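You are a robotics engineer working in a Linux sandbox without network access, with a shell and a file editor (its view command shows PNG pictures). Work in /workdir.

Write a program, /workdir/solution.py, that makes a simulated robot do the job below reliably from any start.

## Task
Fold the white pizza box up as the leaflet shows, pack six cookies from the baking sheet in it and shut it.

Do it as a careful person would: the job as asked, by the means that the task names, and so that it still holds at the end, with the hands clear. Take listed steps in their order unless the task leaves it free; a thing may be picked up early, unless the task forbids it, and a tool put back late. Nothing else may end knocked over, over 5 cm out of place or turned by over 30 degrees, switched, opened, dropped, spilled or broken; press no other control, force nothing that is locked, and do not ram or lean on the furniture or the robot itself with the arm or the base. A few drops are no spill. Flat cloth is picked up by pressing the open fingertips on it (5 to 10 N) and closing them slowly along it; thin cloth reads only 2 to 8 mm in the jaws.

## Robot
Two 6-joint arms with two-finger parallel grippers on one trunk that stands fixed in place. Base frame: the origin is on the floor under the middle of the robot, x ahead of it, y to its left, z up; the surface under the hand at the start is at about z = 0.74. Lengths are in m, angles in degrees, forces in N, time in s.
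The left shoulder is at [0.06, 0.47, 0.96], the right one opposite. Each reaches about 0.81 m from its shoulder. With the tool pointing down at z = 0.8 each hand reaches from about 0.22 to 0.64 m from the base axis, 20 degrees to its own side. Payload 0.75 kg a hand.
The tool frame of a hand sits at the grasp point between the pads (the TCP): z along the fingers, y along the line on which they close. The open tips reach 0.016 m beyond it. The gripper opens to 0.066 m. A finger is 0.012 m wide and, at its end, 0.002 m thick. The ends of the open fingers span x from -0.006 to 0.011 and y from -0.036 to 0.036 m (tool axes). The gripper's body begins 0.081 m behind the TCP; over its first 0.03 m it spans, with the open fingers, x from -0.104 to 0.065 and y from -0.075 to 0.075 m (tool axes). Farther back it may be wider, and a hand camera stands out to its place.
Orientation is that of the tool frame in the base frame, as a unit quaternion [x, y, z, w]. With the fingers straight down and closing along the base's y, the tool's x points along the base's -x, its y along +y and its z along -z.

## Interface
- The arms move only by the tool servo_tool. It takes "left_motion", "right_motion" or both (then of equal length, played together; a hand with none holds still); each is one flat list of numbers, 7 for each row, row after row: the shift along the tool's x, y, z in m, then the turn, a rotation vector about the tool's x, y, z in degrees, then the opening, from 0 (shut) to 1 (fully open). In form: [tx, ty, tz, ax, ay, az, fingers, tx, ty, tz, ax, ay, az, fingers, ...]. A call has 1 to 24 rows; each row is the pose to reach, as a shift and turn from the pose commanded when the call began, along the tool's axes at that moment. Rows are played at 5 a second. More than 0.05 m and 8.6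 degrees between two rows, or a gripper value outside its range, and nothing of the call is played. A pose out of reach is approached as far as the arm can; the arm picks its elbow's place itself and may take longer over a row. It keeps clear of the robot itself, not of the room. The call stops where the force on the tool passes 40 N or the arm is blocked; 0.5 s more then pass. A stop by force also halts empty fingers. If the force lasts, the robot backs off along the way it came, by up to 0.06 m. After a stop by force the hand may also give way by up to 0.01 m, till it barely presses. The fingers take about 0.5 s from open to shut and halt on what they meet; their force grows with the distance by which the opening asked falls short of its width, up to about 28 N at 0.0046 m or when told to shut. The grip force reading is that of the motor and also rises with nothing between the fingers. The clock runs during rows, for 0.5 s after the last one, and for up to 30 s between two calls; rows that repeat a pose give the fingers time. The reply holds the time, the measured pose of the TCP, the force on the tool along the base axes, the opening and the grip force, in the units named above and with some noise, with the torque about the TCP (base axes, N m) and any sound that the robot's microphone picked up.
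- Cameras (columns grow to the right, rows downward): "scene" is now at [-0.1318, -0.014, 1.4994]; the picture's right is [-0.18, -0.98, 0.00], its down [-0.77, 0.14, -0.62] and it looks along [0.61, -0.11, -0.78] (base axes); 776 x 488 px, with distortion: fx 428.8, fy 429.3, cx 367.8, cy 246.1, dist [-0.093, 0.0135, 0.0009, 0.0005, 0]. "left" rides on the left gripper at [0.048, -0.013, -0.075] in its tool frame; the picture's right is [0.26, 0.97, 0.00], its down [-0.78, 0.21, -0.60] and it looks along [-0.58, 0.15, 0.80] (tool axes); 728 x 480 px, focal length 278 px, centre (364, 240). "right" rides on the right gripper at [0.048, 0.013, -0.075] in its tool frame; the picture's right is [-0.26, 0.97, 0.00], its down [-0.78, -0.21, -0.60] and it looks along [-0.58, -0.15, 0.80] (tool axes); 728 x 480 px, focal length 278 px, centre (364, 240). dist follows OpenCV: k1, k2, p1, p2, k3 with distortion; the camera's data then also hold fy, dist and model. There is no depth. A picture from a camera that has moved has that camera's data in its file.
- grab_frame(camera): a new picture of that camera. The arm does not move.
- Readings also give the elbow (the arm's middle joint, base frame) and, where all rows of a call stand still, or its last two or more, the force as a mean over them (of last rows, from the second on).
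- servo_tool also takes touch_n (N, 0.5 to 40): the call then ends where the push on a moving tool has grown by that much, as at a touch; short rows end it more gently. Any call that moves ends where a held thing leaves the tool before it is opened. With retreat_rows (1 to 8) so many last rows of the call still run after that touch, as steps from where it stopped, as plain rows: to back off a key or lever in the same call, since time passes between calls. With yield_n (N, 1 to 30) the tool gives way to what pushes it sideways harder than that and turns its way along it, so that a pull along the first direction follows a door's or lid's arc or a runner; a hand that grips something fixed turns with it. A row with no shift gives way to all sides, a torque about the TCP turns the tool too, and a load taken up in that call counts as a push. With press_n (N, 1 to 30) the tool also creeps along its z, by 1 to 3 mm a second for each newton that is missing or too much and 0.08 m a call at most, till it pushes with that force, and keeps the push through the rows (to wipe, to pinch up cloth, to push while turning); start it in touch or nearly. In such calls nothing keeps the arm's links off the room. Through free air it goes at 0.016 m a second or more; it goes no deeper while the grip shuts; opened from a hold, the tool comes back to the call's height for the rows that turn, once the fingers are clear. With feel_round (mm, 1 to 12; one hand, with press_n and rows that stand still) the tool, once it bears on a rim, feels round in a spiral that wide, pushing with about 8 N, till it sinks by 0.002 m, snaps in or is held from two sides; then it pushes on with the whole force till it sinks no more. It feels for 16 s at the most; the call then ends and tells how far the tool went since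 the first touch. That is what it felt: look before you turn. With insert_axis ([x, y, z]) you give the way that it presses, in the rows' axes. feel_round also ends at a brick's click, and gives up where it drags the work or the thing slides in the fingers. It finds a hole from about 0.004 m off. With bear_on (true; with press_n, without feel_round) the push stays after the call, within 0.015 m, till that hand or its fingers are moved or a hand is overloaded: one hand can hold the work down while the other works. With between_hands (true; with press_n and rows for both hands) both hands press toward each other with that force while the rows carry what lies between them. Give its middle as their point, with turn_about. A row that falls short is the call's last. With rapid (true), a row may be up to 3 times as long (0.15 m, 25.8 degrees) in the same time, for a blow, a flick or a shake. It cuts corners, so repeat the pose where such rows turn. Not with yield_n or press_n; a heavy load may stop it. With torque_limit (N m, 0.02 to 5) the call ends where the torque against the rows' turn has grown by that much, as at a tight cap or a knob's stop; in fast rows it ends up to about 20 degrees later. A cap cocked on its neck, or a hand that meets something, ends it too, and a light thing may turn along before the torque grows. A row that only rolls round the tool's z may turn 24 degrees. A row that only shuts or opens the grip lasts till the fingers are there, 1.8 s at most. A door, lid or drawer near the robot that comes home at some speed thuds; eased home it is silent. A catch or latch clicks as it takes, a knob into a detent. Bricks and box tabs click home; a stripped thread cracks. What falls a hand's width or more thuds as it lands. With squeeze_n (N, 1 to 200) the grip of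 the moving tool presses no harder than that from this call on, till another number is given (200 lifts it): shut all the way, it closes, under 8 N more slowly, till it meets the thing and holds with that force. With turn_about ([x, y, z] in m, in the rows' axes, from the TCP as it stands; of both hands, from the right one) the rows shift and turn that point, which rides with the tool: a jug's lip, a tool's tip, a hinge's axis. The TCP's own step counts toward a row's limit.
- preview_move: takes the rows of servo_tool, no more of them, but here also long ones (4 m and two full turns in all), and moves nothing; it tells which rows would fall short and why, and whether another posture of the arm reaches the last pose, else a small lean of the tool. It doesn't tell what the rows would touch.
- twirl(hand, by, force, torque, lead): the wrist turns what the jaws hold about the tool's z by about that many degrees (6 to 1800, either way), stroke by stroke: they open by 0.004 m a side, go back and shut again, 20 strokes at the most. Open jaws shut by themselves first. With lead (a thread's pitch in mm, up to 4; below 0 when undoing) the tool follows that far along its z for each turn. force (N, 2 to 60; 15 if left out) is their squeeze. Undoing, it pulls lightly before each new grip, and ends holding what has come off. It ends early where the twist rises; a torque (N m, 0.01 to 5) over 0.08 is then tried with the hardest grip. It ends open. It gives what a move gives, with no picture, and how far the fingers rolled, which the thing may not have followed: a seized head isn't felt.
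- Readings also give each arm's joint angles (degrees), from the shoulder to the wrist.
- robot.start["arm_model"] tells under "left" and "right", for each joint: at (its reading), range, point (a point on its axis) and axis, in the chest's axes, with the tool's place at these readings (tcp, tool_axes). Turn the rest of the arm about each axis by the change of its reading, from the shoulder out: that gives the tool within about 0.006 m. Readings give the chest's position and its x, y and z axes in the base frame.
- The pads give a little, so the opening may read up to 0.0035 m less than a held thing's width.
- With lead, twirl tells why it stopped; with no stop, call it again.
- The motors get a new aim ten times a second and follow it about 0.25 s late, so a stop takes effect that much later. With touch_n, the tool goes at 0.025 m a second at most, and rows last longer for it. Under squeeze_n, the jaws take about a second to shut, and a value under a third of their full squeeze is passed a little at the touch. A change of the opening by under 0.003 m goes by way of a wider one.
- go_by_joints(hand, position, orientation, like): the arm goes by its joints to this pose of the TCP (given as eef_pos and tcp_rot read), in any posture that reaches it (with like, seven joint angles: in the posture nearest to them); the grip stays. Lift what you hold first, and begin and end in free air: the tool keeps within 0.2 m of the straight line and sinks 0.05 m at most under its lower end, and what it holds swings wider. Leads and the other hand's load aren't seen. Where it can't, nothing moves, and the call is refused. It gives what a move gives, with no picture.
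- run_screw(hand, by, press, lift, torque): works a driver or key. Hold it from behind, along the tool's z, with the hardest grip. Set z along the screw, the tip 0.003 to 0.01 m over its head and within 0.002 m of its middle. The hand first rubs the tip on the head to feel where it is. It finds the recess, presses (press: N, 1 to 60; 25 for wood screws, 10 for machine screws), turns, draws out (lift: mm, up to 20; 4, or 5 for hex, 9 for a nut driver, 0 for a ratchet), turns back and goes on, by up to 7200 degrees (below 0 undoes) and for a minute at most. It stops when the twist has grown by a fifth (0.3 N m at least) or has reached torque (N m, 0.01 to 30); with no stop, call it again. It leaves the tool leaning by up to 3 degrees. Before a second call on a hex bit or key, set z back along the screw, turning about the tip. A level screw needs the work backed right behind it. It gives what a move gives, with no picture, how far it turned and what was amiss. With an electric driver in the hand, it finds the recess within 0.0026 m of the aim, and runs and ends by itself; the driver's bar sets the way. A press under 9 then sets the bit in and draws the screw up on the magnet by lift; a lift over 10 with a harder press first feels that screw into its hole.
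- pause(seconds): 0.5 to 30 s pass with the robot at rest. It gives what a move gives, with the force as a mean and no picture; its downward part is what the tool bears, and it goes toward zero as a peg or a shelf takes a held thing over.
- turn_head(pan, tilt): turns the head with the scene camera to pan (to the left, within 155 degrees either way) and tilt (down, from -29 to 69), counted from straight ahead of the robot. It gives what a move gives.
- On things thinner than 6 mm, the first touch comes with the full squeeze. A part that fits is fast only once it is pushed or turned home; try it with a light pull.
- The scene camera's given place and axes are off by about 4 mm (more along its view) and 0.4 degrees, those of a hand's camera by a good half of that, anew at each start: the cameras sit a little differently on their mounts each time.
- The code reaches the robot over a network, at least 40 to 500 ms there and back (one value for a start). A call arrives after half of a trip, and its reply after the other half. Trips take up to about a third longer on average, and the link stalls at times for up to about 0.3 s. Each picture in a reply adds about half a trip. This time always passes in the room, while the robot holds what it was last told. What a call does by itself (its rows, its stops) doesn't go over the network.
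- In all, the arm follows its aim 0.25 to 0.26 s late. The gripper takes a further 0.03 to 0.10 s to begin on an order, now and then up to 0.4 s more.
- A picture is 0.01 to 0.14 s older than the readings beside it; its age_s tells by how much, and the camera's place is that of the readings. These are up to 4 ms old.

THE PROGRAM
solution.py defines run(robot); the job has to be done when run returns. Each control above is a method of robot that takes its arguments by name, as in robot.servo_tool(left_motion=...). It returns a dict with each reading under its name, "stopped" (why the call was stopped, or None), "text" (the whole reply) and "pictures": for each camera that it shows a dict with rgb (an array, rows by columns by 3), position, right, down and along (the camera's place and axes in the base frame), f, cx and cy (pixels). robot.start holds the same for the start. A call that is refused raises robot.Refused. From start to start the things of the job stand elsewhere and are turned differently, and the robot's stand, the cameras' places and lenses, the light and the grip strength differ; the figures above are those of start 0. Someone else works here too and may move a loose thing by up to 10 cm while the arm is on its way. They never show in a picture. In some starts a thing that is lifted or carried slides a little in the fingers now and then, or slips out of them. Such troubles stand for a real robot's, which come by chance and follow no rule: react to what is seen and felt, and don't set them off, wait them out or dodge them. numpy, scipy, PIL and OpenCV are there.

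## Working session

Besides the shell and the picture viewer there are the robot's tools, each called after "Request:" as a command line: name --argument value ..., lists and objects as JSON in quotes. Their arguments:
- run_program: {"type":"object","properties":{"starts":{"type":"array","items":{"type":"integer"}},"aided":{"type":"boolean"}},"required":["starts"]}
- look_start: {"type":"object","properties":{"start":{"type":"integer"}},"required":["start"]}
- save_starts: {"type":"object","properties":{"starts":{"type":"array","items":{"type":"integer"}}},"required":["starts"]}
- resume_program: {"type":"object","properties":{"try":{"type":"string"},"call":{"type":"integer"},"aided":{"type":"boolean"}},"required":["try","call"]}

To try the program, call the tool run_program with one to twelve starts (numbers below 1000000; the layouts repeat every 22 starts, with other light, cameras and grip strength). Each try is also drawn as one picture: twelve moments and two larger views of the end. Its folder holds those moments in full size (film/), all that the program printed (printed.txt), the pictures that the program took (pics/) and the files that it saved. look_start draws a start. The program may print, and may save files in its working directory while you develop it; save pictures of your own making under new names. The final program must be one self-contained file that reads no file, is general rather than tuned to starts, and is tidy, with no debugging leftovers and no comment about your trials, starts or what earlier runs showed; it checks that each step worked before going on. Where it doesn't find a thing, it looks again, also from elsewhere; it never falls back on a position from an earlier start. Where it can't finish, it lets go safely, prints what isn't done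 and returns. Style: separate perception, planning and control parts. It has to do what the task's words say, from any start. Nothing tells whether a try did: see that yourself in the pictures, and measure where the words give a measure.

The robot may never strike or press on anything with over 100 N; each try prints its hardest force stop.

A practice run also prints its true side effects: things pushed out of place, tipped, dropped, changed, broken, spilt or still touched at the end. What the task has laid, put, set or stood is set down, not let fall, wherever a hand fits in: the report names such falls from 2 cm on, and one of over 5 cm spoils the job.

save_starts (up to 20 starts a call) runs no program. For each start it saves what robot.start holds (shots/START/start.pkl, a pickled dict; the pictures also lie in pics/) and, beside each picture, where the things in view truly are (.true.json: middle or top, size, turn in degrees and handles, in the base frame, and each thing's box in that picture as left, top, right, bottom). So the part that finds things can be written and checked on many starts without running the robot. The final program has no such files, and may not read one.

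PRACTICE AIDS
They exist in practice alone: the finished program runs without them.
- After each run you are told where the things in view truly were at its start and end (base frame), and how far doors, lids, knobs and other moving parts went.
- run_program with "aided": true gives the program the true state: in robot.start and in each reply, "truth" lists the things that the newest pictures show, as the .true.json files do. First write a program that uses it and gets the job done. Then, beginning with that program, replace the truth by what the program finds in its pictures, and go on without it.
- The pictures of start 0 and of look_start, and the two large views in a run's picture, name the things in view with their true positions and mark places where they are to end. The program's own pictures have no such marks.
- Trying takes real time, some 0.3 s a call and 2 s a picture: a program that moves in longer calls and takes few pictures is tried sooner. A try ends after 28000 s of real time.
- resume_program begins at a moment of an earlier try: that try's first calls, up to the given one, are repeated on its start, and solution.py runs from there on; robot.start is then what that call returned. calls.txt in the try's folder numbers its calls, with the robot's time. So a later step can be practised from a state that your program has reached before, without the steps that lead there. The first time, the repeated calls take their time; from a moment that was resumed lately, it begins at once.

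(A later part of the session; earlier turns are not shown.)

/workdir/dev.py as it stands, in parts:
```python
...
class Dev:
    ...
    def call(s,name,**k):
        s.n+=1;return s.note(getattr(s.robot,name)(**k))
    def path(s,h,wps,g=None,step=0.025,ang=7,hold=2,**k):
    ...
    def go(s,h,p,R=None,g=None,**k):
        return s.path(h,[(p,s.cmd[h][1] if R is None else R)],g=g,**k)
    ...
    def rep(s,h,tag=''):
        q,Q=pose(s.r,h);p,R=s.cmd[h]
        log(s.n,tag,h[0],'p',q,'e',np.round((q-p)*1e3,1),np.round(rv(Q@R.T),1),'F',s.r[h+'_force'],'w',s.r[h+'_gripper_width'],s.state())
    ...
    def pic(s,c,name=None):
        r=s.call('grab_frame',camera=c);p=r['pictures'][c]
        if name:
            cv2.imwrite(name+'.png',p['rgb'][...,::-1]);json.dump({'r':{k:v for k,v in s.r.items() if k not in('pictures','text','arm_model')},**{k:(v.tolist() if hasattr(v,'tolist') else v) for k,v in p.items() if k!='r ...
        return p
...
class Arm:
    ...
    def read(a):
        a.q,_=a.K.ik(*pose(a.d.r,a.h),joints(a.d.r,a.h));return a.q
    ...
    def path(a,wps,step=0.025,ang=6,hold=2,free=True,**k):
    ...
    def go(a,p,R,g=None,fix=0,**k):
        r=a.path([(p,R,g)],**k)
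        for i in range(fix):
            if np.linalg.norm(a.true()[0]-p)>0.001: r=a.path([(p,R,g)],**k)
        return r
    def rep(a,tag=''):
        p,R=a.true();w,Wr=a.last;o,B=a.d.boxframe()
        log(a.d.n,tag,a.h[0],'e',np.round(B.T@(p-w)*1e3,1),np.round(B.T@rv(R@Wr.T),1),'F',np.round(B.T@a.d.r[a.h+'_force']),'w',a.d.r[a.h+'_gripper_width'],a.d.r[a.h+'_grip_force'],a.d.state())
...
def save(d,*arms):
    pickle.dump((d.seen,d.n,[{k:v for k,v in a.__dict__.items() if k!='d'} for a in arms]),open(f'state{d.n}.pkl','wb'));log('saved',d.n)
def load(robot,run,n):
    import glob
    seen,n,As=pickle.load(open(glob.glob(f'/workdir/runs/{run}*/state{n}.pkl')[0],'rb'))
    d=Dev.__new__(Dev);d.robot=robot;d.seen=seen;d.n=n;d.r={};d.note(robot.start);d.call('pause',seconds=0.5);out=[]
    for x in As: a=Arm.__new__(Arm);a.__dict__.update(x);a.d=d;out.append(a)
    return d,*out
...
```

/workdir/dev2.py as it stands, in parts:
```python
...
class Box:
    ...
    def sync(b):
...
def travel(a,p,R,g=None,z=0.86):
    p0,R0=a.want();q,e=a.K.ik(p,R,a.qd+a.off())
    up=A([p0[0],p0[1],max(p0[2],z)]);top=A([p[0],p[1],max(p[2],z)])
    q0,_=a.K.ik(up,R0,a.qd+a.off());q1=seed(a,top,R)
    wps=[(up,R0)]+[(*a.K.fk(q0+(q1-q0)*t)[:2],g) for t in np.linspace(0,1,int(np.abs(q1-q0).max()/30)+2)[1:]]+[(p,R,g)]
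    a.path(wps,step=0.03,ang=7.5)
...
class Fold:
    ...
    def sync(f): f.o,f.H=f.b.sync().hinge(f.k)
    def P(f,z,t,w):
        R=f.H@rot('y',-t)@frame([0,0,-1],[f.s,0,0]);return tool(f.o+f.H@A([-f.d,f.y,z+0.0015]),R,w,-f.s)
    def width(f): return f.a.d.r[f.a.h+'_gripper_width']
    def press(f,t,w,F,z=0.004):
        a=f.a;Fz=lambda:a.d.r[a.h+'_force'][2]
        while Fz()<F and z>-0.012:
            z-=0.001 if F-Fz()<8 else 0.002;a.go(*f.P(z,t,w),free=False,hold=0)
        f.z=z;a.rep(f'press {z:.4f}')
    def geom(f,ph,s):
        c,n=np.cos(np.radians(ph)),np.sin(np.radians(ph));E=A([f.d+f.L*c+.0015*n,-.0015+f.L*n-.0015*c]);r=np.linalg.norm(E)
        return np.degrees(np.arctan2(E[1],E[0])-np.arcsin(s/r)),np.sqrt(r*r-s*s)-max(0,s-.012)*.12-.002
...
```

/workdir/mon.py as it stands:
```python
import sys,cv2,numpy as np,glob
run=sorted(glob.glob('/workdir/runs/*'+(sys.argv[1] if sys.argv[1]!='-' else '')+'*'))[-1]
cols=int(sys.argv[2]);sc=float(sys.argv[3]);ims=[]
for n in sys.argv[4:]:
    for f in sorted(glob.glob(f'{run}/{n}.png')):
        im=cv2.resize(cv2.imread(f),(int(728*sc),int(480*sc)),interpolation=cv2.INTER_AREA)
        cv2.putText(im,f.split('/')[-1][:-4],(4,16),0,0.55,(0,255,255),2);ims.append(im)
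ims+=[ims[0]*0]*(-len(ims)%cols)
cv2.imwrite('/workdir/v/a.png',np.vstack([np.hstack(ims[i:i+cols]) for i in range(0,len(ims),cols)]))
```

Request:
run_program --starts '[0]' --aided true

```text
start 0: the program ran to its end; ended at 64 s after 38 calls; force stops 0; side effects: none; picture: runs/017_start0/film.png
truly, at the start (base frame, m): white pizza box middle [0.443, -0.223, 0.741], turned -161.0 degrees; cookie middle [0.407, 0.16, 0.753], turned -161.0 degrees; white pizza box inside top [0.443, -0.225, 0.743], turned -161.0 degrees; cookie middle [0.338, 0.068, 0.753], turned 149.0 degrees; cookie middle [0.489, 0.172, 0.753], turned -61.0 degrees; cookie middle [0.501, 0.093, 0.753], turned -11.0 degrees; cookie middle [0.419, 0.081, 0.753], turned -111.0 degrees; cookie middle [0.326, 0.148, 0.753], turned 99.0 degrees; white pizza box right front ear middle [0.288, -0.142, 0.741], turned to -0.0 degrees (shut 90.0, open 0.0); white pizza box front wall middle [0.402, -0.104, 0.741], turned to -0.0 degrees (shut 90.0, open 0.0); white pizza box wall top middle [0.393, -0.078, 0.741], turned to -0.0 degrees (shut 90.0, open 0.0); white pizza box inner wall middle [0.385, -0.053, 0.741], turned to 0.0 degrees (shut 90.0, open 0.0); white pizza box right side middle [0.329, -0.262, 0.741], turned to 0.0 degrees (shut 90.0, open 0.0); baking sheet middle [0.413, 0.12, 0.742], turned -81.0 degrees; white pizza box left front ear middle [0.516, -0.064, 0.741], turned to -0.0 degrees (shut 90.0, open 0.0); white pizza box left side middle [0.557, -0.184, 0.741], turned to 0.0 degrees (shut 90.0, open 0.0)
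truly, at the end (base frame, m): white pizza box middle [0.45, -0.22, 0.741], turned -161.0 degrees; cookie middle [0.407, 0.16, 0.753], turned -161.0 degrees; white pizza box inside top [0.451, -0.221, 0.743], turned -161.0 degrees; cookie middle [0.338, 0.068, 0.753], turned 149.0 degrees; cookie middle [0.489, 0.172, 0.753], turned -61.0 degrees; cookie middle [0.501, 0.093, 0.753], turned -11.0 degrees; cookie middle [0.419, 0.081, 0.753], turned -111.0 degrees; cookie middle [0.326, 0.148, 0.753], turned 99.0 degrees; white pizza box right side middle [0.337, -0.259, 0.745], turned to 9.1 degrees (shut 90.0, open 0.0); white pizza box right front ear middle [0.295, -0.138, 0.745], turned to 0.1 degrees (shut 90.0, open 0.0); white pizza box right back ear middle [0.377, -0.377, 0.745], turned to 0.2 degrees (shut 90.0, open 0.0); white pizza box front wall middle [0.41, -0.101, 0.742], turned to 0.1 degrees (shut 90.0, open 0.0); white pizza box back wall middle [0.491, -0.339, 0.741], turned to -0.0 degrees (shut 90.0, open 0.0); white pizza box wall top middle [0.401, -0.075, 0.742], turned to -0.0 degrees (shut 90.0, open 0.0); white pizza box inner wall middle [0.392, -0.049, 0.742], turned to -0.0 degrees (shut 90.0, open 0.0); white pizza box left side middle [0.565, -0.181, 0.742], turned to 0.0 degrees (shut 90.0, open 0.0)
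truly, parts that move: white pizza box right front ear turns from 90 (shut) to 0 (open) degrees: -0 at the start, -0 to 0.1 on the way, 0.1 at the end; white pizza box front wall turns from 90 (shut) to 0 (open) degrees: -0 at the start, -0 to 0.1 on the way, 0.1 at the end; white pizza box wall top turns from 90 (shut) to 0 (open) degrees: -0 at the start, -0 to -0 on the way, -0 at the end; white pizza box inner wall turns from 90 (shut) to 0 (open) degrees: 0 at the start, 0 to 0 on the way, -0 at the end; white pizza box right side turns from 90 (shut) to 0 (open) degrees: 0 at the start, 0 to 38.7 on the way, 9.1 at the end; white pizza box left front ear turns from 90 (shut) to 0 (open) degrees: -0 at the start, -0 to -0 on the way, -0 at the end; white pizza box left side turns from 90 (shut) to 0 (open) degrees: 0 at the start, 0 to 0 on the way, 0 at the end; white pizza box back wall turns from 90 (shut) to 0 (open) degrees: -0 at the start, -0 to 0.1 on the way, -0 at the end
```

```bash
cd /workdir; cat $(ls -d runs/*|tail -1)/log.txt | cut -c1-170; python3 mon.py - 2 1 'a*'
```

```text
calib 234 0.13 [ 0.   0.  -1.   0.  -0.2 -1.8 -0.   0.  -0.   0.   0.  -0. ] [-0.  0. -0.  0.  0. -0.]
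calib 132 0.21 [ 0.2 -0.1 -0.3 -0.2 -0.7 -1.6  0.3 -0.3 -1.2 -0.   0.   0. ] [ 0.1 -0.1  0.3 -0.1 -0.1  0.1]
calib 106 0.11 [ 0.1 -0.3  0.2  0.  -1.  -1.8  0.   0.8 -0.5 -0.2 -0.  -0. ] [ 0.  -0.   0.5  0.1 -0.4 -0.1]
calib 120 0.1 [ 0.1 -0.6  1.  -0.  -1.5 -1.8 -0.9  0.9 -1.6 -0.2  0.  -0. ] [-0.  -0.2  0.4 -0.1 -0.2  0. ]
calib 78 0.17 [ 0.1 -0.8  0.9 -0.  -1.4 -1.8 -0.6  0.4 -0.1 -0.2  0.   0. ] [-0.2 -0.3  0.4 -0.1 -0.3 -0. ]
saved 10
17 press -0.0050 r e [-0.8  0.6  7.1] [ 0.   0.3 -0.3] F [ 9.  2. 21.] w 0.0647 0.1 box[0.443, -0.223, 0.741] -161.0 t0
18 sq r e [0.8 0.2 6.9] [ 0.   0.3 -0.3] F [11.  4. 23.] w 0.0634 8.2 box[0.444, -0.223, 0.741] -161.0 t0 rs=0.1 bw=0.1
19 roll r e [-0.4  0.4  6.9] [-0.   0.5 -0.3] F [10.  4. 20.] w 0.0633 7.8 box[0.444, -0.223, 0.741] -161.0 t0 rs=4.1 bw=0.1
20 roll r e [-0.7 -0.1  7. ] [ 0.1  0.5 -0.4] F [10.  1. 21.] w 0.0632 7.3 box[0.444, -0.223, 0.741] -161.0 t0 rs=9.0 bw=0.1
21 roll r e [-0.9 -0.1  7. ] [ 0.1  0.5 -0.3] F [ 9.  2. 20.] w 0.063 7.9 box[0.444, -0.223, 0.741] -161.0 t0 rs=13.9 bw=0.1
22 roll r e [-1.  -0.3  7.3] [ 0.1  0.3 -0.4] F [10.  3. 21.] w 0.0624 8.1 box[0.444, -0.223, 0.741] -161.0 t0 rs=19.2 bw=0.1
23 roll r e [-1.2 -0.5  7.6] [-0.1  0.4 -0.3] F [ 8.  2. 19.] w 0.0617 7.4 box[0.444, -0.223, 0.741] -161.0 t0 rs=24.1 bw=0.1
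24 roll r e [-1.  -0.5  7.7] [ 0.   0.4 -0.3] F [ 7.  1. 18.] w 0.0616 7.8 box[0.444, -0.223, 0.741] -161.0 t0 rs=29.0 bw=0.1
25 roll r e [-1.3 -0.4  7.8] [ 0.2  0.3 -0.2] F [ 7.  1. 19.] w 0.0606 7.5 box[0.444, -0.223, 0.741] -161.0 t0 rs=34.2 bw=0.1
26 roll r e [-0.7 -0.6  7.7] [ 0.2  0.  -0.2] F [ 5.  1. 18.] w 0.0581 8.0 box[0.444, -0.223, 0.741] -161.0 t0 rs=38.7 bw=0.1
27 roll r e [-1.2 -0.5  5.5] [-0.3  0.1 -0.1] F [ 0. -0. 11.] w 0.0471 0.2 box[0.442, -0.223, 0.741] -161.0 t0 rs=15.8
28 roll r e [0.5 0.2 3.4] [-0.   0.1 -0.1] F [2. 0. 8.] w 0.0398 0.0 box[0.439, -0.225, 0.741] -161.0 t0 rs=15.8
29 roll r e [1.1 0.1 3.4] [-0.1  0.3 -0.1] F [4. 0. 8.] w 0.0394 0.1 box[0.439, -0.225, 0.741] -161.0 t0 rs=15.8
30 back r e [-0.9 -0.6  9. ] [-0.1  0.4 -0.5] F [ 4.  1. 19.] w 0.0507 3.3 box[0.447, -0.221, 0.742] -161.0 t0 rs=0.1 rfe=0.1 rbe=0.1 fw=0.1 bw=0.1
31 sweep70 w0.0409 r e [-0.  -1.6  7.6] [-0.2  0.1 -0.1] F [ 6.  1. 19.] w 0.04 0.0 box[0.449, -0.22, 0.741] -161.0 t0 rs=9.0 rfe=0.1 rbe=0.2 fw=0.1 bw=0.1
32 sweep85 w0.0360 r e [-0.6 -1.6  7.9] [-0.2  0.2 -0.1] F [ 6.  1. 20.] w 0.0339 0.1 box[0.448, -0.22, 0.741] -161.0 t0 rs=9.1 rfe=0.1 rbe=0.2 fw=0.1 bw=0.1
33 sweep98 w0.0311 r e [-0.3 -1.6  8.2] [-0.3  0.2 -0. ] F [ 5. -0. 18.] w 0.0292 0.0 box[0.448, -0.22, 0.741] -161.0 t0 rs=9.1 rfe=0.1 rbe=0.2 fw=0.1 bw=0.1
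35  r e [-0.4 -1.6  8.2] [-0.3  0.2 -0. ] F [ 4.  1. 18.] w 0.0291 0.1 box[0.448, -0.22, 0.741] -161.0 t0 rs=9.1 rfe=0.1 rbe=0.2 fw=0.1 bw=0.1
36 left r e [ 2.8  1.7 -2. ] [ 0.2 -0.6 -0. ] F [ 0. -0. -4.] w 0.045 0.0 box[0.45, -0.22, 0.741] -161.0 t0 rs=9.1 rfe=0.1 rbe=0.2 fw=0.1
38  r e [ 1.3  1.2 -0.3] [ 0.  -0.4  0.1] F [-1.  0. -2.] w 0.045 0.2 box[0.45, -0.22, 0.741] -161.0 t0 rs=9.1 rfe=0.1 rbe=0.2 fw=0.1
saved 38
```

```bash
cd /workdir; cat >> dev2.py <<'E'
    def grab(f,S=9,F=20):
        """hand upright, B on the parent, A closes on the flap's edge"""
        a=f.a;f.sync();ph=f.b.ang[f.k];t0=-2 if ph<5 else 0
        s=max(0,f.L*np.sin(np.radians(ph))-0.003) if ph>=5 else 0
        a.go(*f.P(0.007,t0,.066),fix=1)
        f.press(t0,.066,F);w=f.geom(ph,s)[1];f.s0=s
        a.go(*f.P(f.z,t0,w),g=0.012/.066 if ph>40 else 0.035/.066,free=False,squeeze_n=S,hold=3);a.rep('sq');f.dw=f.width()-w;f.ph=ph;f.t=t0
    def roll(f,to,inc=5):
        a=f.a;G=[f.geom(ph,f.s0) for ph in np.linspace(f.ph,to,int(abs(to-f.ph)/inc)+2)[1:]]
        a.path([f.P(f.z,t,w+f.dw) for t,w in G],free=False,hold=0);a.rep(f'roll{to}');f.ph=to;f.t=G[-1][0]
    def drop(f):
        a=f.a;w=f.width()
        a.path([(*f.P(0.003,f.t,w),min(1,(w+.005)/.066)),(*f.P(0.008,f.t*.5,.066),1),f.P(0.009,0,.066)]);a.rep('drop')
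E
cat > solution.py <<'E'
import sys; sys.path.insert(0,'/workdir')
from dev2 import *
def run(robot):
    d,a=load(robot,'017',10);b=Box(d);h='right'
    f=Fold(a,b,'rs');travel(a,*f.P(0.02,0,.066),g=1);d.pic(h)
    f.grab(9);f.roll(30);f.drop();d.call('pause',seconds=3);a.rep()
    f.grab(9);f.roll(45);f.roll(55);f.roll(65);f.drop();d.pic(h,'a0');d.call('pause',seconds=3);a.rep()
    f.grab(5);f.roll(70);f.roll(85);f.roll(100);d.pic(h,'a1');f.drop();d.call('pause',seconds=3);a.rep();d.pic(h,'a2')
    save(d,a)
E
```

```text
(no output)
```

Request:
resume_program --try "017_start0" --call 10 --aided true

```text
start 0: the program ran to its end; ended at 84 s after 46 calls; force stops 0; side effects: none; picture: runs/018_start0/film.png
truly, at the start (base frame, m): white pizza box middle [0.443, -0.223, 0.741], turned -161.0 degrees; cookie middle [0.407, 0.16, 0.753], turned -161.0 degrees; white pizza box inside top [0.443, -0.225, 0.743], turned -161.0 degrees; cookie middle [0.338, 0.068, 0.753], turned 149.0 degrees; cookie middle [0.489, 0.172, 0.753], turned -61.0 degrees; cookie middle [0.501, 0.093, 0.753], turned -11.0 degrees; cookie middle [0.419, 0.081, 0.753], turned -111.0 degrees; cookie middle [0.326, 0.148, 0.753], turned 99.0 degrees; white pizza box right front ear middle [0.288, -0.142, 0.741], turned to -0.0 degrees (shut 90.0, open 0.0); white pizza box front wall middle [0.402, -0.104, 0.741], turned to -0.0 degrees (shut 90.0, open 0.0); white pizza box wall top middle [0.393, -0.078, 0.741], turned to -0.0 degrees (shut 90.0, open 0.0); white pizza box inner wall middle [0.385, -0.053, 0.741], turned to 0.0 degrees (shut 90.0, open 0.0); white pizza box right side middle [0.329, -0.262, 0.741], turned to 0.0 degrees (shut 90.0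, open 0.0); baking sheet middle [0.413, 0.12, 0.742], turned -81.0 degrees; white pizza box left front ear middle [0.516, -0.064, 0.741], turned to -0.0 degrees (shut 90.0, open 0.0); white pizza box left side middle [0.557, -0.184, 0.741], turned to 0.0 degrees (shut 90.0, open 0.0)
truly, at the end (base frame, m): white pizza box middle [0.468, -0.217, 0.741], turned -163.0 degrees; cookie middle [0.407, 0.16, 0.753], turned -161.0 degrees; white pizza box inside top [0.468, -0.218, 0.743], turned -163.0 degrees; cookie middle [0.338, 0.068, 0.753], turned 149.0 degrees; cookie middle [0.489, 0.172, 0.753], turned -61.0 degrees; cookie middle [0.501, 0.093, 0.753], turned -11.0 degrees; cookie middle [0.419, 0.081, 0.753], turned -111.0 degrees; cookie middle [0.326, 0.148, 0.753], turned 99.0 degrees; white pizza box right side middle [0.359, -0.25, 0.759], turned to 46.5 degrees (shut 90.0, open 0.0); white pizza box right front ear middle [0.322, -0.128, 0.759], turned to 0.0 degrees (shut 90.0, open 0.0); white pizza box right back ear middle [0.396, -0.369, 0.759], turned to 0.0 degrees (shut 90.0, open 0.0); white pizza box front wall middle [0.431, -0.096, 0.742], turned to 0.1 degrees (shut 90.0, open 0.0); white pizza box back wall middle [0.504, -0.337, 0.741], turned to 0.0 degrees (shut 90.0, open 0.0); white pizza box wall top middle [0.423, -0.07, 0.742], turned to -0.0 degrees (shut 90.0, open 0.0); white pizza box inner wall middle [0.415, -0.044, 0.742], turned to -0.0 degrees (shut 90.0, open 0.0); white pizza box left side middle [0.583, -0.182, 0.742], turned to 0.0 degrees (shut 90.0, open 0.0)
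truly, parts that move: white pizza box right front ear turns from 90 (shut) to 0 (open) degrees: -0 at the start, -0 to -0 on the way, 0 at the end; white pizza box front wall turns from 90 (shut) to 0 (open) degrees: -0 at the start, -0 to 0.1 on the way, 0.1 at the end; white pizza box wall top turns from 90 (shut) to 0 (open) degrees: -0 at the start, -0 to -0 on the way, -0 at the end; white pizza box inner wall turns from 90 (shut) to 0 (open) degrees: 0 at the start, 0 to 0 on the way, -0 at the end; white pizza box right side turns from 90 (shut) to 0 (open) degrees: 0 at the start, 0 to 95.4 on the way, 46.5 at the end; white pizza box left front ear turns from 90 (shut) to 0 (open) degrees: -0 at the start, -0 to -0 on the way, -0 at the end; white pizza box left side turns from 90 (shut) to 0 (open) degrees: 0 at the start, 0 to 0 on the way, 0 at the end; white pizza box back wall turns from 90 (shut) to 0 (open) degrees: -0 at the start, -0 to 0.1 on the way, 0 at the end
```

```bash
cd /workdir; cat $(ls -d runs/*|tail -1)/log.txt | cut -c1-170; python3 mon.py - 2 1 'a*'
```

```text
20 press -0.0050 r e [-1.  -0.4  7.1] [-0.4  0.5 -0.1] F [ 6.  2. 21.] w 0.0651 0.1 box[0.444, -0.223, 0.741] -161.0 t0
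21 sq r e [-0.6 -0.5  7. ] [-0.4  0.5 -0.1] F [12.  3. 22.] w 0.0635 6.7 box[0.444, -0.223, 0.741] -161.0 t0
22 roll30 r e [-1.1 -1.2  7.4] [-0.2  0.9 -0.2] F [ 6.  3. 17.] w 0.0614 7.9 box[0.444, -0.223, 0.741] -161.0 t0 rs=28.7 bw=0.1
23 drop r e [ 0.  -0.4  0.2] [-0.2 -0.   0.3] F [-4. -1. -2.] w 0.0656 0.0 box[0.444, -0.223, 0.741] -161.0 t0 rs=8.0
24  r e [ 0.3 -0.5  0.4] [-0.2  0.1  0.3] F [-3. -1. -2.] w 0.0656 0.1 box[0.444, -0.223, 0.741] -161.0 t0 rs=8.0
32 press -0.0050 r e [-2.6 -0.8  6.8] [-0.3  0.9 -0.1] F [ 6.  2. 20.] w 0.0652 0.0 box[0.445, -0.222, 0.741] -161.0 t0 rs=7.6 bw=0.1
33 sq r e [-1.6 -0.9  7. ] [-0.4  0.7 -0.2] F [10.  3. 21.] w 0.0649 7.8 box[0.445, -0.222, 0.741] -161.0 t0 rs=7.8 bw=0.1
34 roll45 r e [-2.9 -2.1  7.7] [-0.2  1.3 -0.2] F [ 5.  1. 16.] w 0.0596 4.9 box[0.445, -0.222, 0.741] -161.0 t0 rs=45.2 bw=0.1
35 roll55 r e [-0.6 -2.4  7.2] [-0.2  0.5 -0. ] F [ 8.  1. 16.] w 0.054 5.0 box[0.445, -0.222, 0.741] -161.0 t0 rs=53.0 bw=0.1
36 roll65 r e [ 2.3 -2.6  5.4] [-0.1 -0.   0.3] F [10.  2. 12.] w 0.0444 7.6 box[0.453, -0.22, 0.741] -162.0 t0 rs=47.5 fw=0.1 bw=0.1
37 drop r e [-1.9 -0.3  0.7] [-0.2  0.3  0.3] F [-5. -1. -3.] w 0.0661 0.1 box[0.463, -0.218, 0.741] -163.0 t0 rs=22.6 fw=0.1
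39  r e [-1.6 -0.3  1. ] [-0.1  0.4  0.3] F [-3. -2. -3.] w 0.0661 0.1 box[0.463, -0.218, 0.741] -163.0 t0 rs=22.6 fw=0.1
48 press -0.0060 r e [-3.9 -1.1  8. ] [-0.5  0.8  0.2] F [ 9.  3. 22.] w 0.0647 0.1 box[0.464, -0.218, 0.741] -163.0 t0 rs=22.6 fw=0.1 bw=0.1
49 sq r e [-3.1 -1.3  8.1] [-0.2  0.7  0.3] F [10.  2. 20.] w 0.0601 3.2 box[0.465, -0.217, 0.741] -163.0 t0 rs=23.1 fw=0.1 bw=0.1
50 roll70 r e [-5.1 -2.1  9.2] [-0.4  1.2  0. ] F [ 2.  1. 15.] w 0.0498 2.7 box[0.465, -0.217, 0.741] -163.0 t0 rs=72.2 fw=0.1 bw=0.1
51 roll85 r e [-3.8 -2.4  9.4] [-0.5  0.8 -0.1] F [ 7.  1. 17.] w 0.0439 1.4 box[0.465, -0.217, 0.741] -163.0 t0 rs=85.7 fw=0.1 bw=0.1
52 roll100 r e [-0.5 -2.7  9.7] [-0.3  0.4  0.2] F [ 7.  1. 18.] w 0.0401 4.0 box[0.465, -0.217, 0.741] -163.0 t0 rs=95.4 fw=0.1 bw=0.1
54 drop r e [-1.4 -1.3  0.9] [-0.5  0.1  0.4] F [-6. -2. -3.] w 0.0655 0.1 box[0.468, -0.217, 0.741] -163.0 t0 rs=46.5 fw=0.1
55  r e [-1.1 -1.2  1.2] [-0.5  0.1  0.4] F [-3. -1. -2.] w 0.0655 0.0 box[0.468, -0.217, 0.741] -163.0 t0 rs=46.5 fw=0.1
saved 56
```

```bash
cd /workdir; cat > solution.py <<'E'
import sys; sys.path.insert(0,'/workdir')
from dev2 import *
def run(robot):
    d,a=load(robot,'018',56);b=Box(d);h='right';d.pic(h)
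    f=Fold(a,b,'rs',d=0.022)
    for wait in (0,20,0):
        f.sync();ph=b.ang['rs'];f.s0=0.030
        a.go(*f.P(0.007,0,.066),g=1,fix=1);f.press(0,.066,20);f.ph=ph;f.w=0.04
        wps=[]
        for u in np.linspace(ph,100,10):
            t,w=f.geom(u,0.030);wps.append((*f.P(f.z,max(0,t),w),w/.066))
        a.path(wps,free=False,hold=1,squeeze_n=200);a.rep(f'sweep t{t:.0f} w{w:.4f}');f.t=t
        if wait:
            for k in range(4): d.call('pause',seconds=wait/4);a.rep('wait')
        f.drop()
    save(d,a)
E
```

```text
(no output)
```

Request:
resume_program --try "018_start0" --call 56 --aided true

```text
start 0: the program ran to its end; ended at 141 s after 32 calls; force stops 2, the hardest at 40 N; side effects: none; picture: runs/019_start0/film.png
truly, at the start (base frame, m): white pizza box middle [0.443, -0.223, 0.741], turned -161.0 degrees; cookie middle [0.407, 0.16, 0.753], turned -161.0 degrees; white pizza box inside top [0.443, -0.225, 0.743], turned -161.0 degrees; cookie middle [0.338, 0.068, 0.753], turned 149.0 degrees; cookie middle [0.489, 0.172, 0.753], turned -61.0 degrees; cookie middle [0.501, 0.093, 0.753], turned -11.0 degrees; cookie middle [0.419, 0.081, 0.753], turned -111.0 degrees; cookie middle [0.326, 0.148, 0.753], turned 99.0 degrees; white pizza box right front ear middle [0.288, -0.142, 0.741], turned to -0.0 degrees (shut 90.0, open 0.0); white pizza box front wall middle [0.402, -0.104, 0.741], turned to -0.0 degrees (shut 90.0, open 0.0); white pizza box wall top middle [0.393, -0.078, 0.741], turned to -0.0 degrees (shut 90.0, open 0.0); white pizza box inner wall middle [0.385, -0.053, 0.741], turned to 0.0 degrees (shut 90.0, open 0.0); white pizza box right side middle [0.329, -0.262, 0.741], turned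 to 0.0 degrees (shut 90.0, open 0.0); baking sheet middle [0.413, 0.12, 0.742], turned -81.0 degrees; white pizza box left front ear middle [0.516, -0.064, 0.741], turned to -0.0 degrees (shut 90.0, open 0.0); white pizza box left side middle [0.557, -0.184, 0.741], turned to 0.0 degrees (shut 90.0, open 0.0)
truly, at the end (base frame, m): white pizza box middle [0.466, -0.212, 0.741], turned -162.0 degrees; cookie middle [0.407, 0.16, 0.753], turned -161.0 degrees; white pizza box inside top [0.466, -0.214, 0.743], turned -162.0 degrees; cookie middle [0.338, 0.068, 0.753], turned 149.0 degrees; cookie middle [0.489, 0.172, 0.753], turned -61.0 degrees; cookie middle [0.501, 0.093, 0.753], turned -11.0 degrees; cookie middle [0.419, 0.081, 0.753], turned -111.0 degrees; cookie middle [0.326, 0.148, 0.753], turned 99.0 degrees; white pizza box right side middle [0.351, -0.25, 0.742], turned to 0.7 degrees (shut 90.0, open 0.0); white pizza box right front ear middle [0.312, -0.129, 0.742], turned to 0.4 degrees (shut 90.0, open 0.0); white pizza box right back ear middle [0.39, -0.369, 0.742], turned to 1.0 degrees (shut 90.0, open 0.0); white pizza box front wall middle [0.427, -0.093, 0.742], turned to 0.2 degrees (shut 90.0, open 0.0); white pizza box back wall middle [0.505, -0.332, 0.742], turned to 0.1 degrees (shut 90.0, open 0.0); white pizza box wall top middle [0.418, -0.067, 0.742], turned to -0.0 degrees (shut 90.0, open 0.0); white pizza box inner wall middle [0.41, -0.041, 0.742], turned to -0.0 degrees (shut 90.0, open 0.0); white pizza box left side middle [0.58, -0.175, 0.742], turned to 0.2 degrees (shut 90.0, open 0.0)
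truly, parts that move: white pizza box right front ear turns from 90 (shut) to 0 (open) degrees: -0 at the start, -0 to 0.4 on the way, 0.4 at the end; white pizza box front wall turns from 90 (shut) to 0 (open) degrees: -0 at the start, -0 to 0.2 on the way, 0.2 at the end; white pizza box wall top turns from 90 (shut) to 0 (open) degrees: -0 at the start, -0 to -0 on the way, -0 at the end; white pizza box inner wall turns from 90 (shut) to 0 (open) degrees: 0 at the start, 0 to 0 on the way, -0 at the end; white pizza box right side turns from 90 (shut) to 0 (open) degrees: 0 at the start, -0.1 to 2.4 on the way, 0.7 at the end; white pizza box left front ear turns from 90 (shut) to 0 (open) degrees: -0 at the start, -0 to -0 on the way, -0 at the end; white pizza box left side turns from 90 (shut) to 0 (open) degrees: 0 at the start, 0 to 0.2 on the way, 0.2 at the end; white pizza box back wall turns from 90 (shut) to 0 (open) degrees: -0 at the start, -0 to 0.1 on the way, 0.1 at the end
```

```bash
cd /workdir; cat $(ls -d runs/*|tail -1)/log.txt | cut -c1-170; tail -3 runs/018_start0/calls.txt | cut -c1-200
```

```text
65 press -0.0040 r e [ 0.6 -0.   6.2] [0.  0.  0.1] F [10.  4. 22.] w 0.0654 0.1 box[0.451, -0.218, 0.741] -161.0 t0 rfe=0.3 rbe=0.6 ls=0.1
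STOP stopped in row 2 (right hand): the force on the tool passed its limit at 40 N (the readings are from after the stop); the commanded pose is now the measured one
66 sweep t34 w0.0340 r e [ 0.4 -0.3  6.4] [0.1 0.1 0.1] F [ 1. -0.  3.] w 0.0596 1.9 box[0.452, -0.218, 0.741] -161.0 t0 rfe=0.4 rbe=1.0 fw=0.1 bw=0.1 ls=0.1
67 drop r e [-5.4 -2.1  4.7] [-0.5  0.8 -0.3] F [-5. -1. -2.] w 0.0646 0.1 box[0.451, -0.218, 0.741] -161.0 t0 rs=0.3 rfe=0.4 rbe=1.0 fw=0.1 ls=0.1
73 press -0.0030 r e [ 0.3 -0.   5.5] [-0.1  0.1  0. ] F [ 8.  2. 22.] w 0.0642 0.1 box[0.451, -0.218, 0.741] -161.0 t0 rfe=0.4 rbe=1.0 fw=0.1 ls=0.1
74 sweep t34 w0.0340 r e [ 0.6 -1.5  6.4] [0.  0.2 0.2] F [ 5.  1. 15.] w 0.0327 0.0 box[0.451, -0.218, 0.741] -161.0 t0 rs=0.4 rfe=0.4 rbe=1.0 ls=0.1
75 wait r e [ 0.4 -1.4  6.3] [-0.   0.2  0.1] F [ 5.  1. 14.] w 0.0329 0.0 box[0.451, -0.218, 0.741] -161.0 t0 rs=0.4 rfe=0.4 rbe=1.0 ls=0.1
76 wait r e [ 0.2 -1.5  6.3] [-0.   0.2  0.1] F [ 4. -0. 15.] w 0.0326 0.1 box[0.451, -0.218, 0.741] -161.0 t0 rs=0.4 rfe=0.4 rbe=1.0 ls=0.1
77 wait r e [ 0.2 -1.5  6.3] [0.  0.1 0.1] F [ 3.  1. 15.] w 0.0326 0.0 box[0.451, -0.218, 0.741] -161.0 t0 rs=0.4 rfe=0.4 rbe=1.0 ls=0.1
78 wait r e [ 0.1 -1.4  6.3] [0.  0.1 0.1] F [ 3.  0. 14.] w 0.0326 0.0 box[0.451, -0.218, 0.741] -161.0 t0 rs=0.4 rfe=0.4 rbe=1.0 ls=0.1
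79 drop r e [-0.2  0.1 -1. ] [-0.3 -0.3  0.3] F [-5. -0. -3.] w 0.0655 0.0 box[0.459, -0.216, 0.741] -162.0 t0 rs=0.7 rfe=0.4 rbe=1.0 fw=0.1 ls=0.2
86 press -0.0040 r e [-2.1 -0.6  6.5] [-0.1  0.4 -0.2] F [ 5.  2. 21.] w 0.0659 1.3 box[0.459, -0.216, 0.742] -162.0 t0 rs=-0.1 rfe=0.4 rbe=1.0 fw=0.1 ls=0.2
87 sweep t34 w0.0340 r e [-1.4 -2.2  7.5] [-0.3  0.8 -0.3] F [ 5.  2. 15.] w 0.032 0.1 box[0.463, -0.213, 0.741] -162.0 t0 rs=0.4 rfe=0.4 rbe=1.0 fw=0.1 ls=0.2
STOP stopped in row 2 (right hand): the force on the tool passed its limit at 40 N (the readings are from after the stop); the commanded pose is now the measured one
88 drop r e [-0.9 -2.9  9.7] [-0.5  0.3 -0.2] F [-1.  0.  0.] w 0.0378 0.0 box[0.466, -0.212, 0.741] -162.0 t0 rs=0.7 rfe=0.4 rbe=1.0 fw=0.2 bw=0.1 ls=0.2
saved 88
54 79.7 s servo_tool
55 83.3 s pause
56 83.4 s grab_frame
```

```bash
cd /workdir; paste <(cut -c1-60 runs/018_start0/calls.txt) <(cut -c1-60 runs/019_start0/calls.txt) | head -62; cat runs/019_start0/printed.txt | head
```

```text
1 0.2 s grab_frame	1 0.2 s grab_frame
2 3.2 s servo_tool	2 3.2 s servo_tool
3 3.3 s grab_frame	3 3.3 s grab_frame
4 8.1 s servo_tool	4 8.1 s servo_tool
5 8.1 s grab_frame	5 8.1 s grab_frame
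6 13.8 s servo_tool	6 13.8 s servo_tool
7 14.9 s servo_tool	7 14.9 s servo_tool
8 15.1 s grab_frame	8 15.1 s grab_frame
9 18.9 s servo_tool	9 18.9 s servo_tool
10 18.9 s grab_frame	10 18.9 s grab_frame
11 20.1 s pause	11 20.1 s pause
12 25.2 s servo_tool	12 25.2 s servo_tool
13 25.3 s grab_frame	13 25.2 s grab_frame
14 26.6 s servo_tool	14 26.5 s servo_tool
15 27.8 s servo_tool	15 27.7 s servo_tool
16 28.6 s servo_tool	16 28.6 s servo_tool
17 29.4 s servo_tool	17 29.4 s servo_tool
18 30.2 s servo_tool	18 30.2 s servo_tool
19 31.1 s servo_tool	19 31.0 s servo_tool
20 31.9 s servo_tool	20 31.8 s servo_tool
21 33.3 s servo_tool	21 33.2 s servo_tool
22 35.3 s servo_tool	22 35.8 s servo_tool
23 37.4 s servo_tool	23 37.7 s servo_tool
24 41.0 s pause	24 41.3 s pause
25 42.2 s servo_tool	25 42.5 s servo_tool
26 43.4 s servo_tool	26 43.7 s servo_tool
27 44.3 s servo_tool	27 44.5 s servo_tool
28 45.1 s servo_tool	28 45.3 s servo_tool
29 45.9 s servo_tool	29 46.1 s servo_tool
30 46.7 s servo_tool	30 47.0 s servo_tool
31 47.6 s servo_tool	31 47.7 s servo_tool
32 48.4 s servo_tool	32 48.5 s servo_tool
33 49.9 s servo_tool	33 50.0 s servo_tool
34 52.1 s servo_tool	34 52.3 s servo_tool
35 53.3 s servo_tool	35 53.5 s servo_tool
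36 54.7 s servo_tool	36 54.7 s servo_tool
37 57.5 s servo_tool	37 57.5 s servo_tool
38 57.6 s grab_frame	38 57.6 s grab_frame
39 61.3 s pause	39 61.3 s pause
40 62.5 s servo_tool	40 62.5 s servo_tool
41 63.7 s servo_tool	41 63.7 s servo_tool
42 64.5 s servo_tool	42 64.5 s servo_tool
43 65.3 s servo_tool	43 65.3 s servo_tool
44 66.2 s servo_tool	44 66.1 s servo_tool
45 67.0 s servo_tool	45 66.9 s servo_tool
46 67.8 s servo_tool	46 67.7 s servo_tool
47 68.6 s servo_tool	47 68.5 s servo_tool
48 69.4 s servo_tool	48 69.3 s servo_tool
49 70.8 s servo_tool	49 70.7 s servo_tool
50 73.5 s servo_tool	50 74.0 s servo_tool
51 74.9 s servo_tool	51 75.5 s servo_tool
52 76.3 s servo_tool	52 76.8 s servo_tool
53 76.4 s grab_frame	53 76.9 s grab_frame
54 79.7 s servo_tool	54 80.2 s servo_tool
55 83.3 s pause	55 83.8 s pause
56 83.4 s grab_frame	56 83.9 s grab_frame
	57 85.0 s pause
	58 85.2 s grab_frame
	59 86.5 s servo_tool
	60 87.3 s servo_tool
	61 88.1 s servo_tool
	62 88.9 s servo_tool
```

View /workdir/runs/019_start0/film.png

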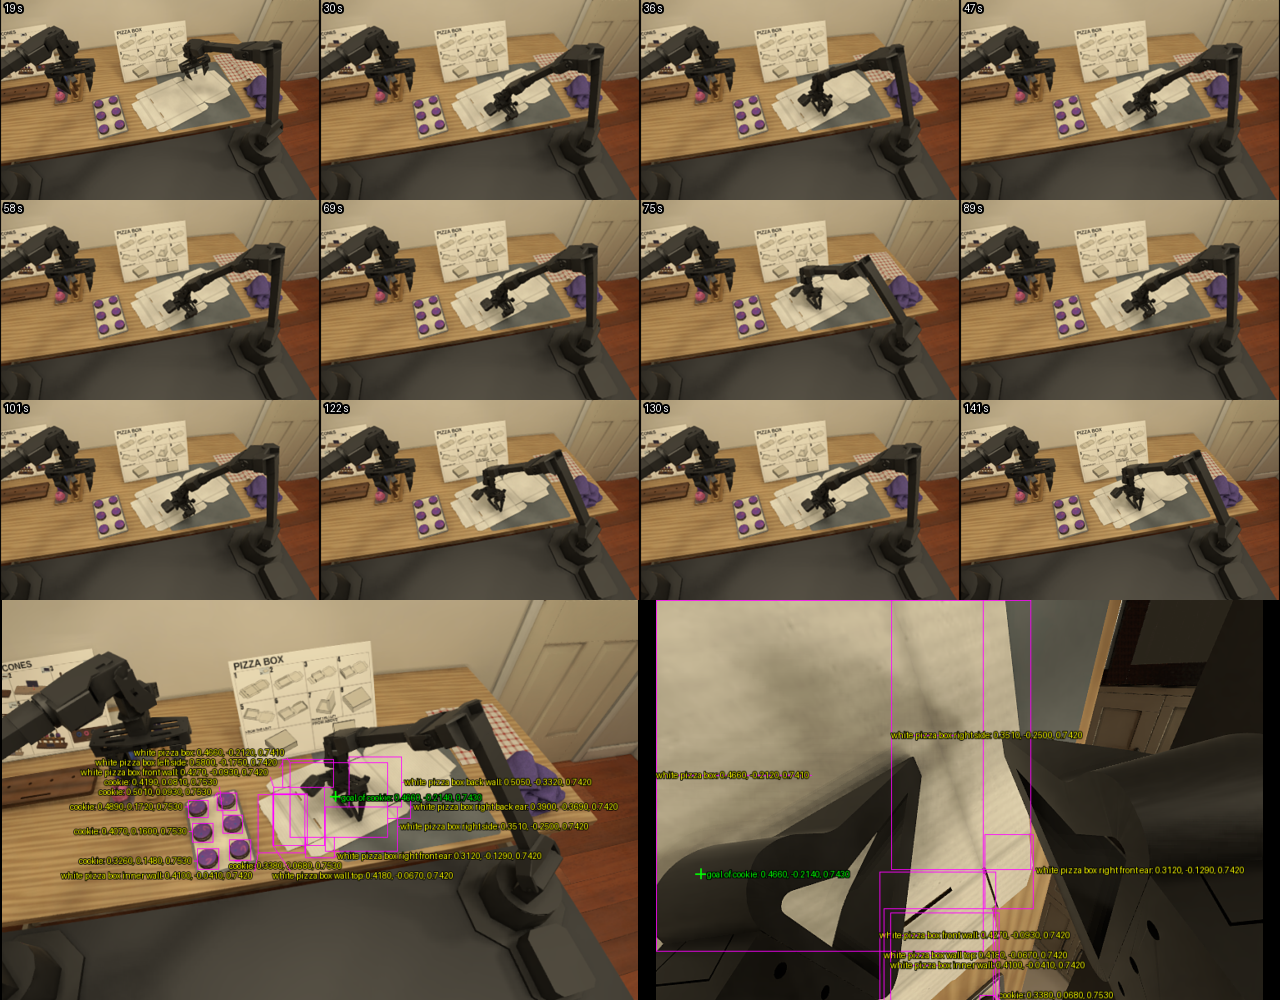

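```bash
cd /workdir
python3 - <<'E'
s=open('/workdir/dev2.py').read()
i=s.index('    def grab(')
s=s[:i]+'''    def grab(f,S=9,F=20):
        a=f.a;f.sync();ph=f.b.ang[f.k];t0=-2.5 if ph<5 else 0
        s=max(0,f.L*np.sin(np.radians(ph))-0.003) if ph>=5 else 0
        a.go(*f.P(0.007,t0,.066),fix=1)
        f.press(t0,.066,F);w=f.geom(ph,s)[1];f.s0=s;f.o=f.o-f.H[:,0]*0.003
        a.go(*f.P(f.z,t0,w),g=0,free=False,squeeze_n=S,hold=2);a.rep('sq');f.dw=f.width()-w;f.ph=ph;f.t=t0
        if ph<5: a.path([f.P(f.z,t,w+f.dw) for t in (-2,-1.5,-1,0,1,2.5)],free=False,hold=0);a.rep('start');f.ph=3
    def roll(f,to,inc=4):
        a=f.a;G=[f.geom(ph,f.s0) for ph in np.linspace(f.ph,to,int(abs(to-f.ph)/inc)+2)[1:]]
        a.path([f.P(f.z,t,w+f.dw) for t,w in G],free=False,hold=0);a.rep(f'roll{to}');f.ph=to;f.t=G[-1][0]
    def drop(f):
        a=f.a;w=f.width()
        a.path([(*f.P(0.003,f.t,w),min(1,(w+.005)/.066)),(*f.P(0.008,f.t*.5,.066),1),f.P(0.009,0,.066)]);a.rep('drop')
'''
open('/workdir/dev2.py','w').write(s)
E
cat > solution.py <<'E'
import sys; sys.path.insert(0,'/workdir')
from dev2 import *
def run(robot):
    d,a=load(robot,'017',10);b=Box(d);h='right'
    f=Fold(a,b,'rs');travel(a,*f.P(0.02,0,.066),g=1);d.pic(h)
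    f.grab(9);f.roll(30);d.call('pause',seconds=15);a.rep();f.drop()
    if b.sync().ang['rs']<5: return
    f.grab(9);f.roll(50);f.drop()
    f.grab(5);f.roll(90);f.drop()
    f.grab(4);f.roll(90);d.call('pause',seconds=20);a.rep();f.drop();d.call('pause',seconds=20);a.rep()
    d.pic(h,'a2');save(d,a)
E
```

```text
(no output)
```

Request:
resume_program --try "017_start0" --call 10 --aided true

```text
start 0: the program ran to its end; ended at 141 s after 51 calls; force stops 0; side effects: none; picture: runs/020_start0/film.png
truly, at the start (base frame, m): white pizza box middle [0.443, -0.223, 0.741], turned -161.0 degrees; cookie middle [0.407, 0.16, 0.753], turned -161.0 degrees; white pizza box inside top [0.443, -0.225, 0.743], turned -161.0 degrees; cookie middle [0.338, 0.068, 0.753], turned 149.0 degrees; cookie middle [0.489, 0.172, 0.753], turned -61.0 degrees; cookie middle [0.501, 0.093, 0.753], turned -11.0 degrees; cookie middle [0.419, 0.081, 0.753], turned -111.0 degrees; cookie middle [0.326, 0.148, 0.753], turned 99.0 degrees; white pizza box right front ear middle [0.288, -0.142, 0.741], turned to -0.0 degrees (shut 90.0, open 0.0); white pizza box front wall middle [0.402, -0.104, 0.741], turned to -0.0 degrees (shut 90.0, open 0.0); white pizza box wall top middle [0.393, -0.078, 0.741], turned to -0.0 degrees (shut 90.0, open 0.0); white pizza box inner wall middle [0.385, -0.053, 0.741], turned to 0.0 degrees (shut 90.0, open 0.0); white pizza box right side middle [0.329, -0.262, 0.741], turned to 0.0 degrees (shut 90.0, open 0.0); baking sheet middle [0.413, 0.12, 0.742], turned -81.0 degrees; white pizza box left front ear middle [0.516, -0.064, 0.741], turned to -0.0 degrees (shut 90.0, open 0.0); white pizza box left side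 middle [0.557, -0.184, 0.741], turned to 0.0 degrees (shut 90.0, open 0.0)
truly, at the end (base frame, m): white pizza box middle [0.484, -0.21, 0.741], turned -165.0 degrees; cookie middle [0.407, 0.16, 0.753], turned -161.0 degrees; white pizza box inside top [0.485, -0.212, 0.743], turned -165.0 degrees; cookie middle [0.338, 0.068, 0.753], turned 149.0 degrees; cookie middle [0.489, 0.172, 0.753], turned -61.0 degrees; cookie middle [0.501, 0.093, 0.753], turned -11.0 degrees; cookie middle [0.419, 0.081, 0.753], turned -111.0 degrees; cookie middle [0.326, 0.148, 0.753], turned 99.0 degrees; white pizza box right side middle [0.38, -0.238, 0.763], turned to 61.5 degrees (shut 90.0, open 0.0); white pizza box right front ear middle [0.348, -0.114, 0.763], turned to 0.0 degrees (shut 90.0, open 0.0); white pizza box right back ear middle [0.412, -0.359, 0.763], turned to 0.1 degrees (shut 90.0, open 0.0); white pizza box front wall middle [0.452, -0.089, 0.742], turned to 0.3 degrees (shut 90.0, open 0.0); white pizza box back wall middle [0.517, -0.332, 0.741], turned to 0.0 degrees (shut 90.0, open 0.0); white pizza box wall top middle [0.445, -0.062, 0.742], turned to -0.0 degrees (shut 90.0, open 0.0); white pizza box inner wall middle [0.439, -0.036, 0.742], turned to -0.0 degrees (shut 90.0, open 0.0); white pizza box left side middle [0.601, -0.179, 0.742], turned to 0.2 degrees (shut 90.0, open 0.0)
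truly, parts that move: white pizza box right front ear turns from 90 (shut) to 0 (open) degrees: -0 at the start, -0 to -0 on the way, 0 at the end; white pizza box front wall turns from 90 (shut) to 0 (open) degrees: -0 at the start, -0 to 0.3 on the way, 0.3 at the end; white pizza box wall top turns from 90 (shut) to 0 (open) degrees: -0 at the start, -0 to -0 on the way, -0 at the end; white pizza box inner wall turns from 90 (shut) to 0 (open) degrees: 0 at the start, 0 to 0 on the way, -0 at the end; white pizza box right side turns from 90 (shut) to 0 (open) degrees: 0 at the start, 0 to 106 on the way, 61.5 at the end; white pizza box left front ear turns from 90 (shut) to 0 (open) degrees: -0 at the start, -0 to -0 on the way, -0 at the end; white pizza box left side turns from 90 (shut) to 0 (open) degrees: 0 at the start, 0 to 0.2 on the way, 0.2 at the end; white pizza box back wall turns from 90 (shut) to 0 (open) degrees: -0 at the start, -0 to 0.1 on the way, 0 at the end
```

```bash
cd /workdir; cat $(ls -d runs/*|tail -1)/log.txt | cut -c1-170
```

```text
20 press -0.0040 r e [-0.4 -0.7  6.5] [-0.2  0.2  0.1] F [10.  4. 25.] w 0.0663 0.1 box[0.443, -0.223, 0.741] -161.0 t0
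21 sq r e [ 1.8 -1.3  6.3] [-0.3 -0.1 -0. ] F [12.  3. 24.] w 0.0629 7.3 box[0.445, -0.222, 0.741] -161.0 t0 rbe=0.1
22 start r e [-0.7 -1.8  6.1] [-0.4  0.3 -0.2] F [ 9.  2. 18.] w 0.0622 8.1 box[0.447, -0.221, 0.741] -161.0 t0 rs=6.2 rbe=0.1 bw=0.1
23 roll30 r e [-1.4 -2.5  6.6] [-0.2  0.1 -0.1] F [ 8.  2. 17.] w 0.0603 7.6 box[0.447, -0.221, 0.741] -161.0 t0 rs=29.2 rbe=0.1 bw=0.1
24  r e [-1.8 -2.2  6.7] [-0.4  0.2 -0.2] F [ 6.  1. 18.] w 0.0603 7.4 box[0.448, -0.221, 0.741] -161.0 t0 rs=29.1 rbe=0.1 bw=0.1
25 drop r e [-0.4 -0.  -0.5] [-0.3  0.2  0.1] F [-4. -2. -4.] w 0.0654 0.0 box[0.45, -0.22, 0.742] -162.0 t0 rs=12.3 rbe=0.1
33 press -0.0060 r e [-2.3 -0.5  7.8] [ 0.   0.7 -0.2] F [ 9.  3. 23.] w 0.0638 0.0 box[0.45, -0.22, 0.741] -162.0 t0 rs=12.3 rbe=0.1 bw=0.1
34 sq r e [-0.1 -1.3  8.1] [ 0.   0.7 -0.2] F [12.  3. 22.] w 0.0632 8.2 box[0.452, -0.219, 0.741] -162.0 t0 rs=12.5 rbe=0.1 fw=0.1 bw=0.1
35 roll50 r e [-2.2 -2.3  9. ] [-0.1  0.4 -0.1] F [ 7.  1. 16.] w 0.0576 7.3 box[0.453, -0.219, 0.741] -162.0 t0 rs=51.4 rbe=0.1 fw=0.1 bw=0.1
36 drop r e [-1.1  1.1 -0.5] [-0.2 -0.1 -0.1] F [-4. -1. -2.] w 0.0638 0.0 box[0.455, -0.219, 0.741] -162.0 t0 rs=21.8 rbe=0.1 fw=0.1 ls=0.1
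44 press -0.0060 r e [-2.2 -0.7  8.1] [ 0.   0.7 -0.3] F [12.  4. 22.] w 0.0645 0.1 box[0.457, -0.217, 0.741] -162.0 t0 rs=21.8 rbe=0.1 fw=0.1 bw=0.1 ls=0.1
45 sq r e [-0.8 -1.   8.1] [-0.1  0.4 -0.3] F [12.  3. 21.] w 0.0572 5.5 box[0.458, -0.217, 0.741] -162.0 t0 rs=22.4 rbe=0.1 fw=0.1 bw=0.1 ls=0.1
46 roll90 r e [ 1.6 -2.4 10.4] [-0.1 -0.4  0.5] F [ 9.  1. 19.] w 0.042 3.7 box[0.459, -0.216, 0.741] -162.0 t0 rs=85.3 rbe=0.1 fw=0.1 bw=0.1 ls=0.1
47 drop r e [-0.  -0.6  0.3] [ 0.1 -0.2 -0. ] F [-4. -2. -3.] w 0.0659 0.0 box[0.462, -0.215, 0.741] -162.0 t0 rs=41.2 rbe=0.1 fw=0.1 ls=0.1
55 press -0.0060 r e [-3.8  0.   8.1] [ 0.   0.7 -0.4] F [ 8.  4. 21.] w 0.065 0.1 box[0.463, -0.215, 0.741] -162.0 t0 rs=41.2 rbe=0.1 fw=0.1 bw=0.1 ls=0.1
56 sq r e [-5.6 -1.   8.1] [-0.3  1.2 -0. ] F [ 5.  1. 16.] w 0.0483 2.5 box[0.467, -0.213, 0.741] -162.0 t0 rs=47.3 rbe=0.1 fw=0.1 bw=0.1 ls=0.1
57 roll90 r e [-5.1 -1.5  6.5] [0.  1.1 0.2] F [ 3.  1. 13.] w 0.0223 2.3 box[0.468, -0.213, 0.741] -162.0 t0 rs=102.4 rbe=0.1 fw=0.1 bw=0.1 ls=0.1
58  r e [-4.7 -0.8  3.6] [-0.1  0.6  0. ] F [-1. -1.  8.] w 0.0117 2.8 box[0.472, -0.212, 0.741] -163.0 t0 rs=106.0 rbe=0.1 fw=0.1 ls=0.1
59 drop r e [-1.9 -0.6  0.2] [-0.1  0.  -0. ] F [-5. -1. -2.] w 0.066 0.1 box[0.484, -0.21, 0.741] -165.0 t0 rs=61.6 rbe=0.1 fw=0.3 ls=0.2
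60  r e [-1.3 -0.7  2. ] [-0.2  0.3  0.1] F [-3. -0. -2.] w 0.066 0.3 box[0.484, -0.21, 0.741] -165.0 t0 rs=61.5 rbe=0.1 fw=0.3 ls=0.2
saved 61
```

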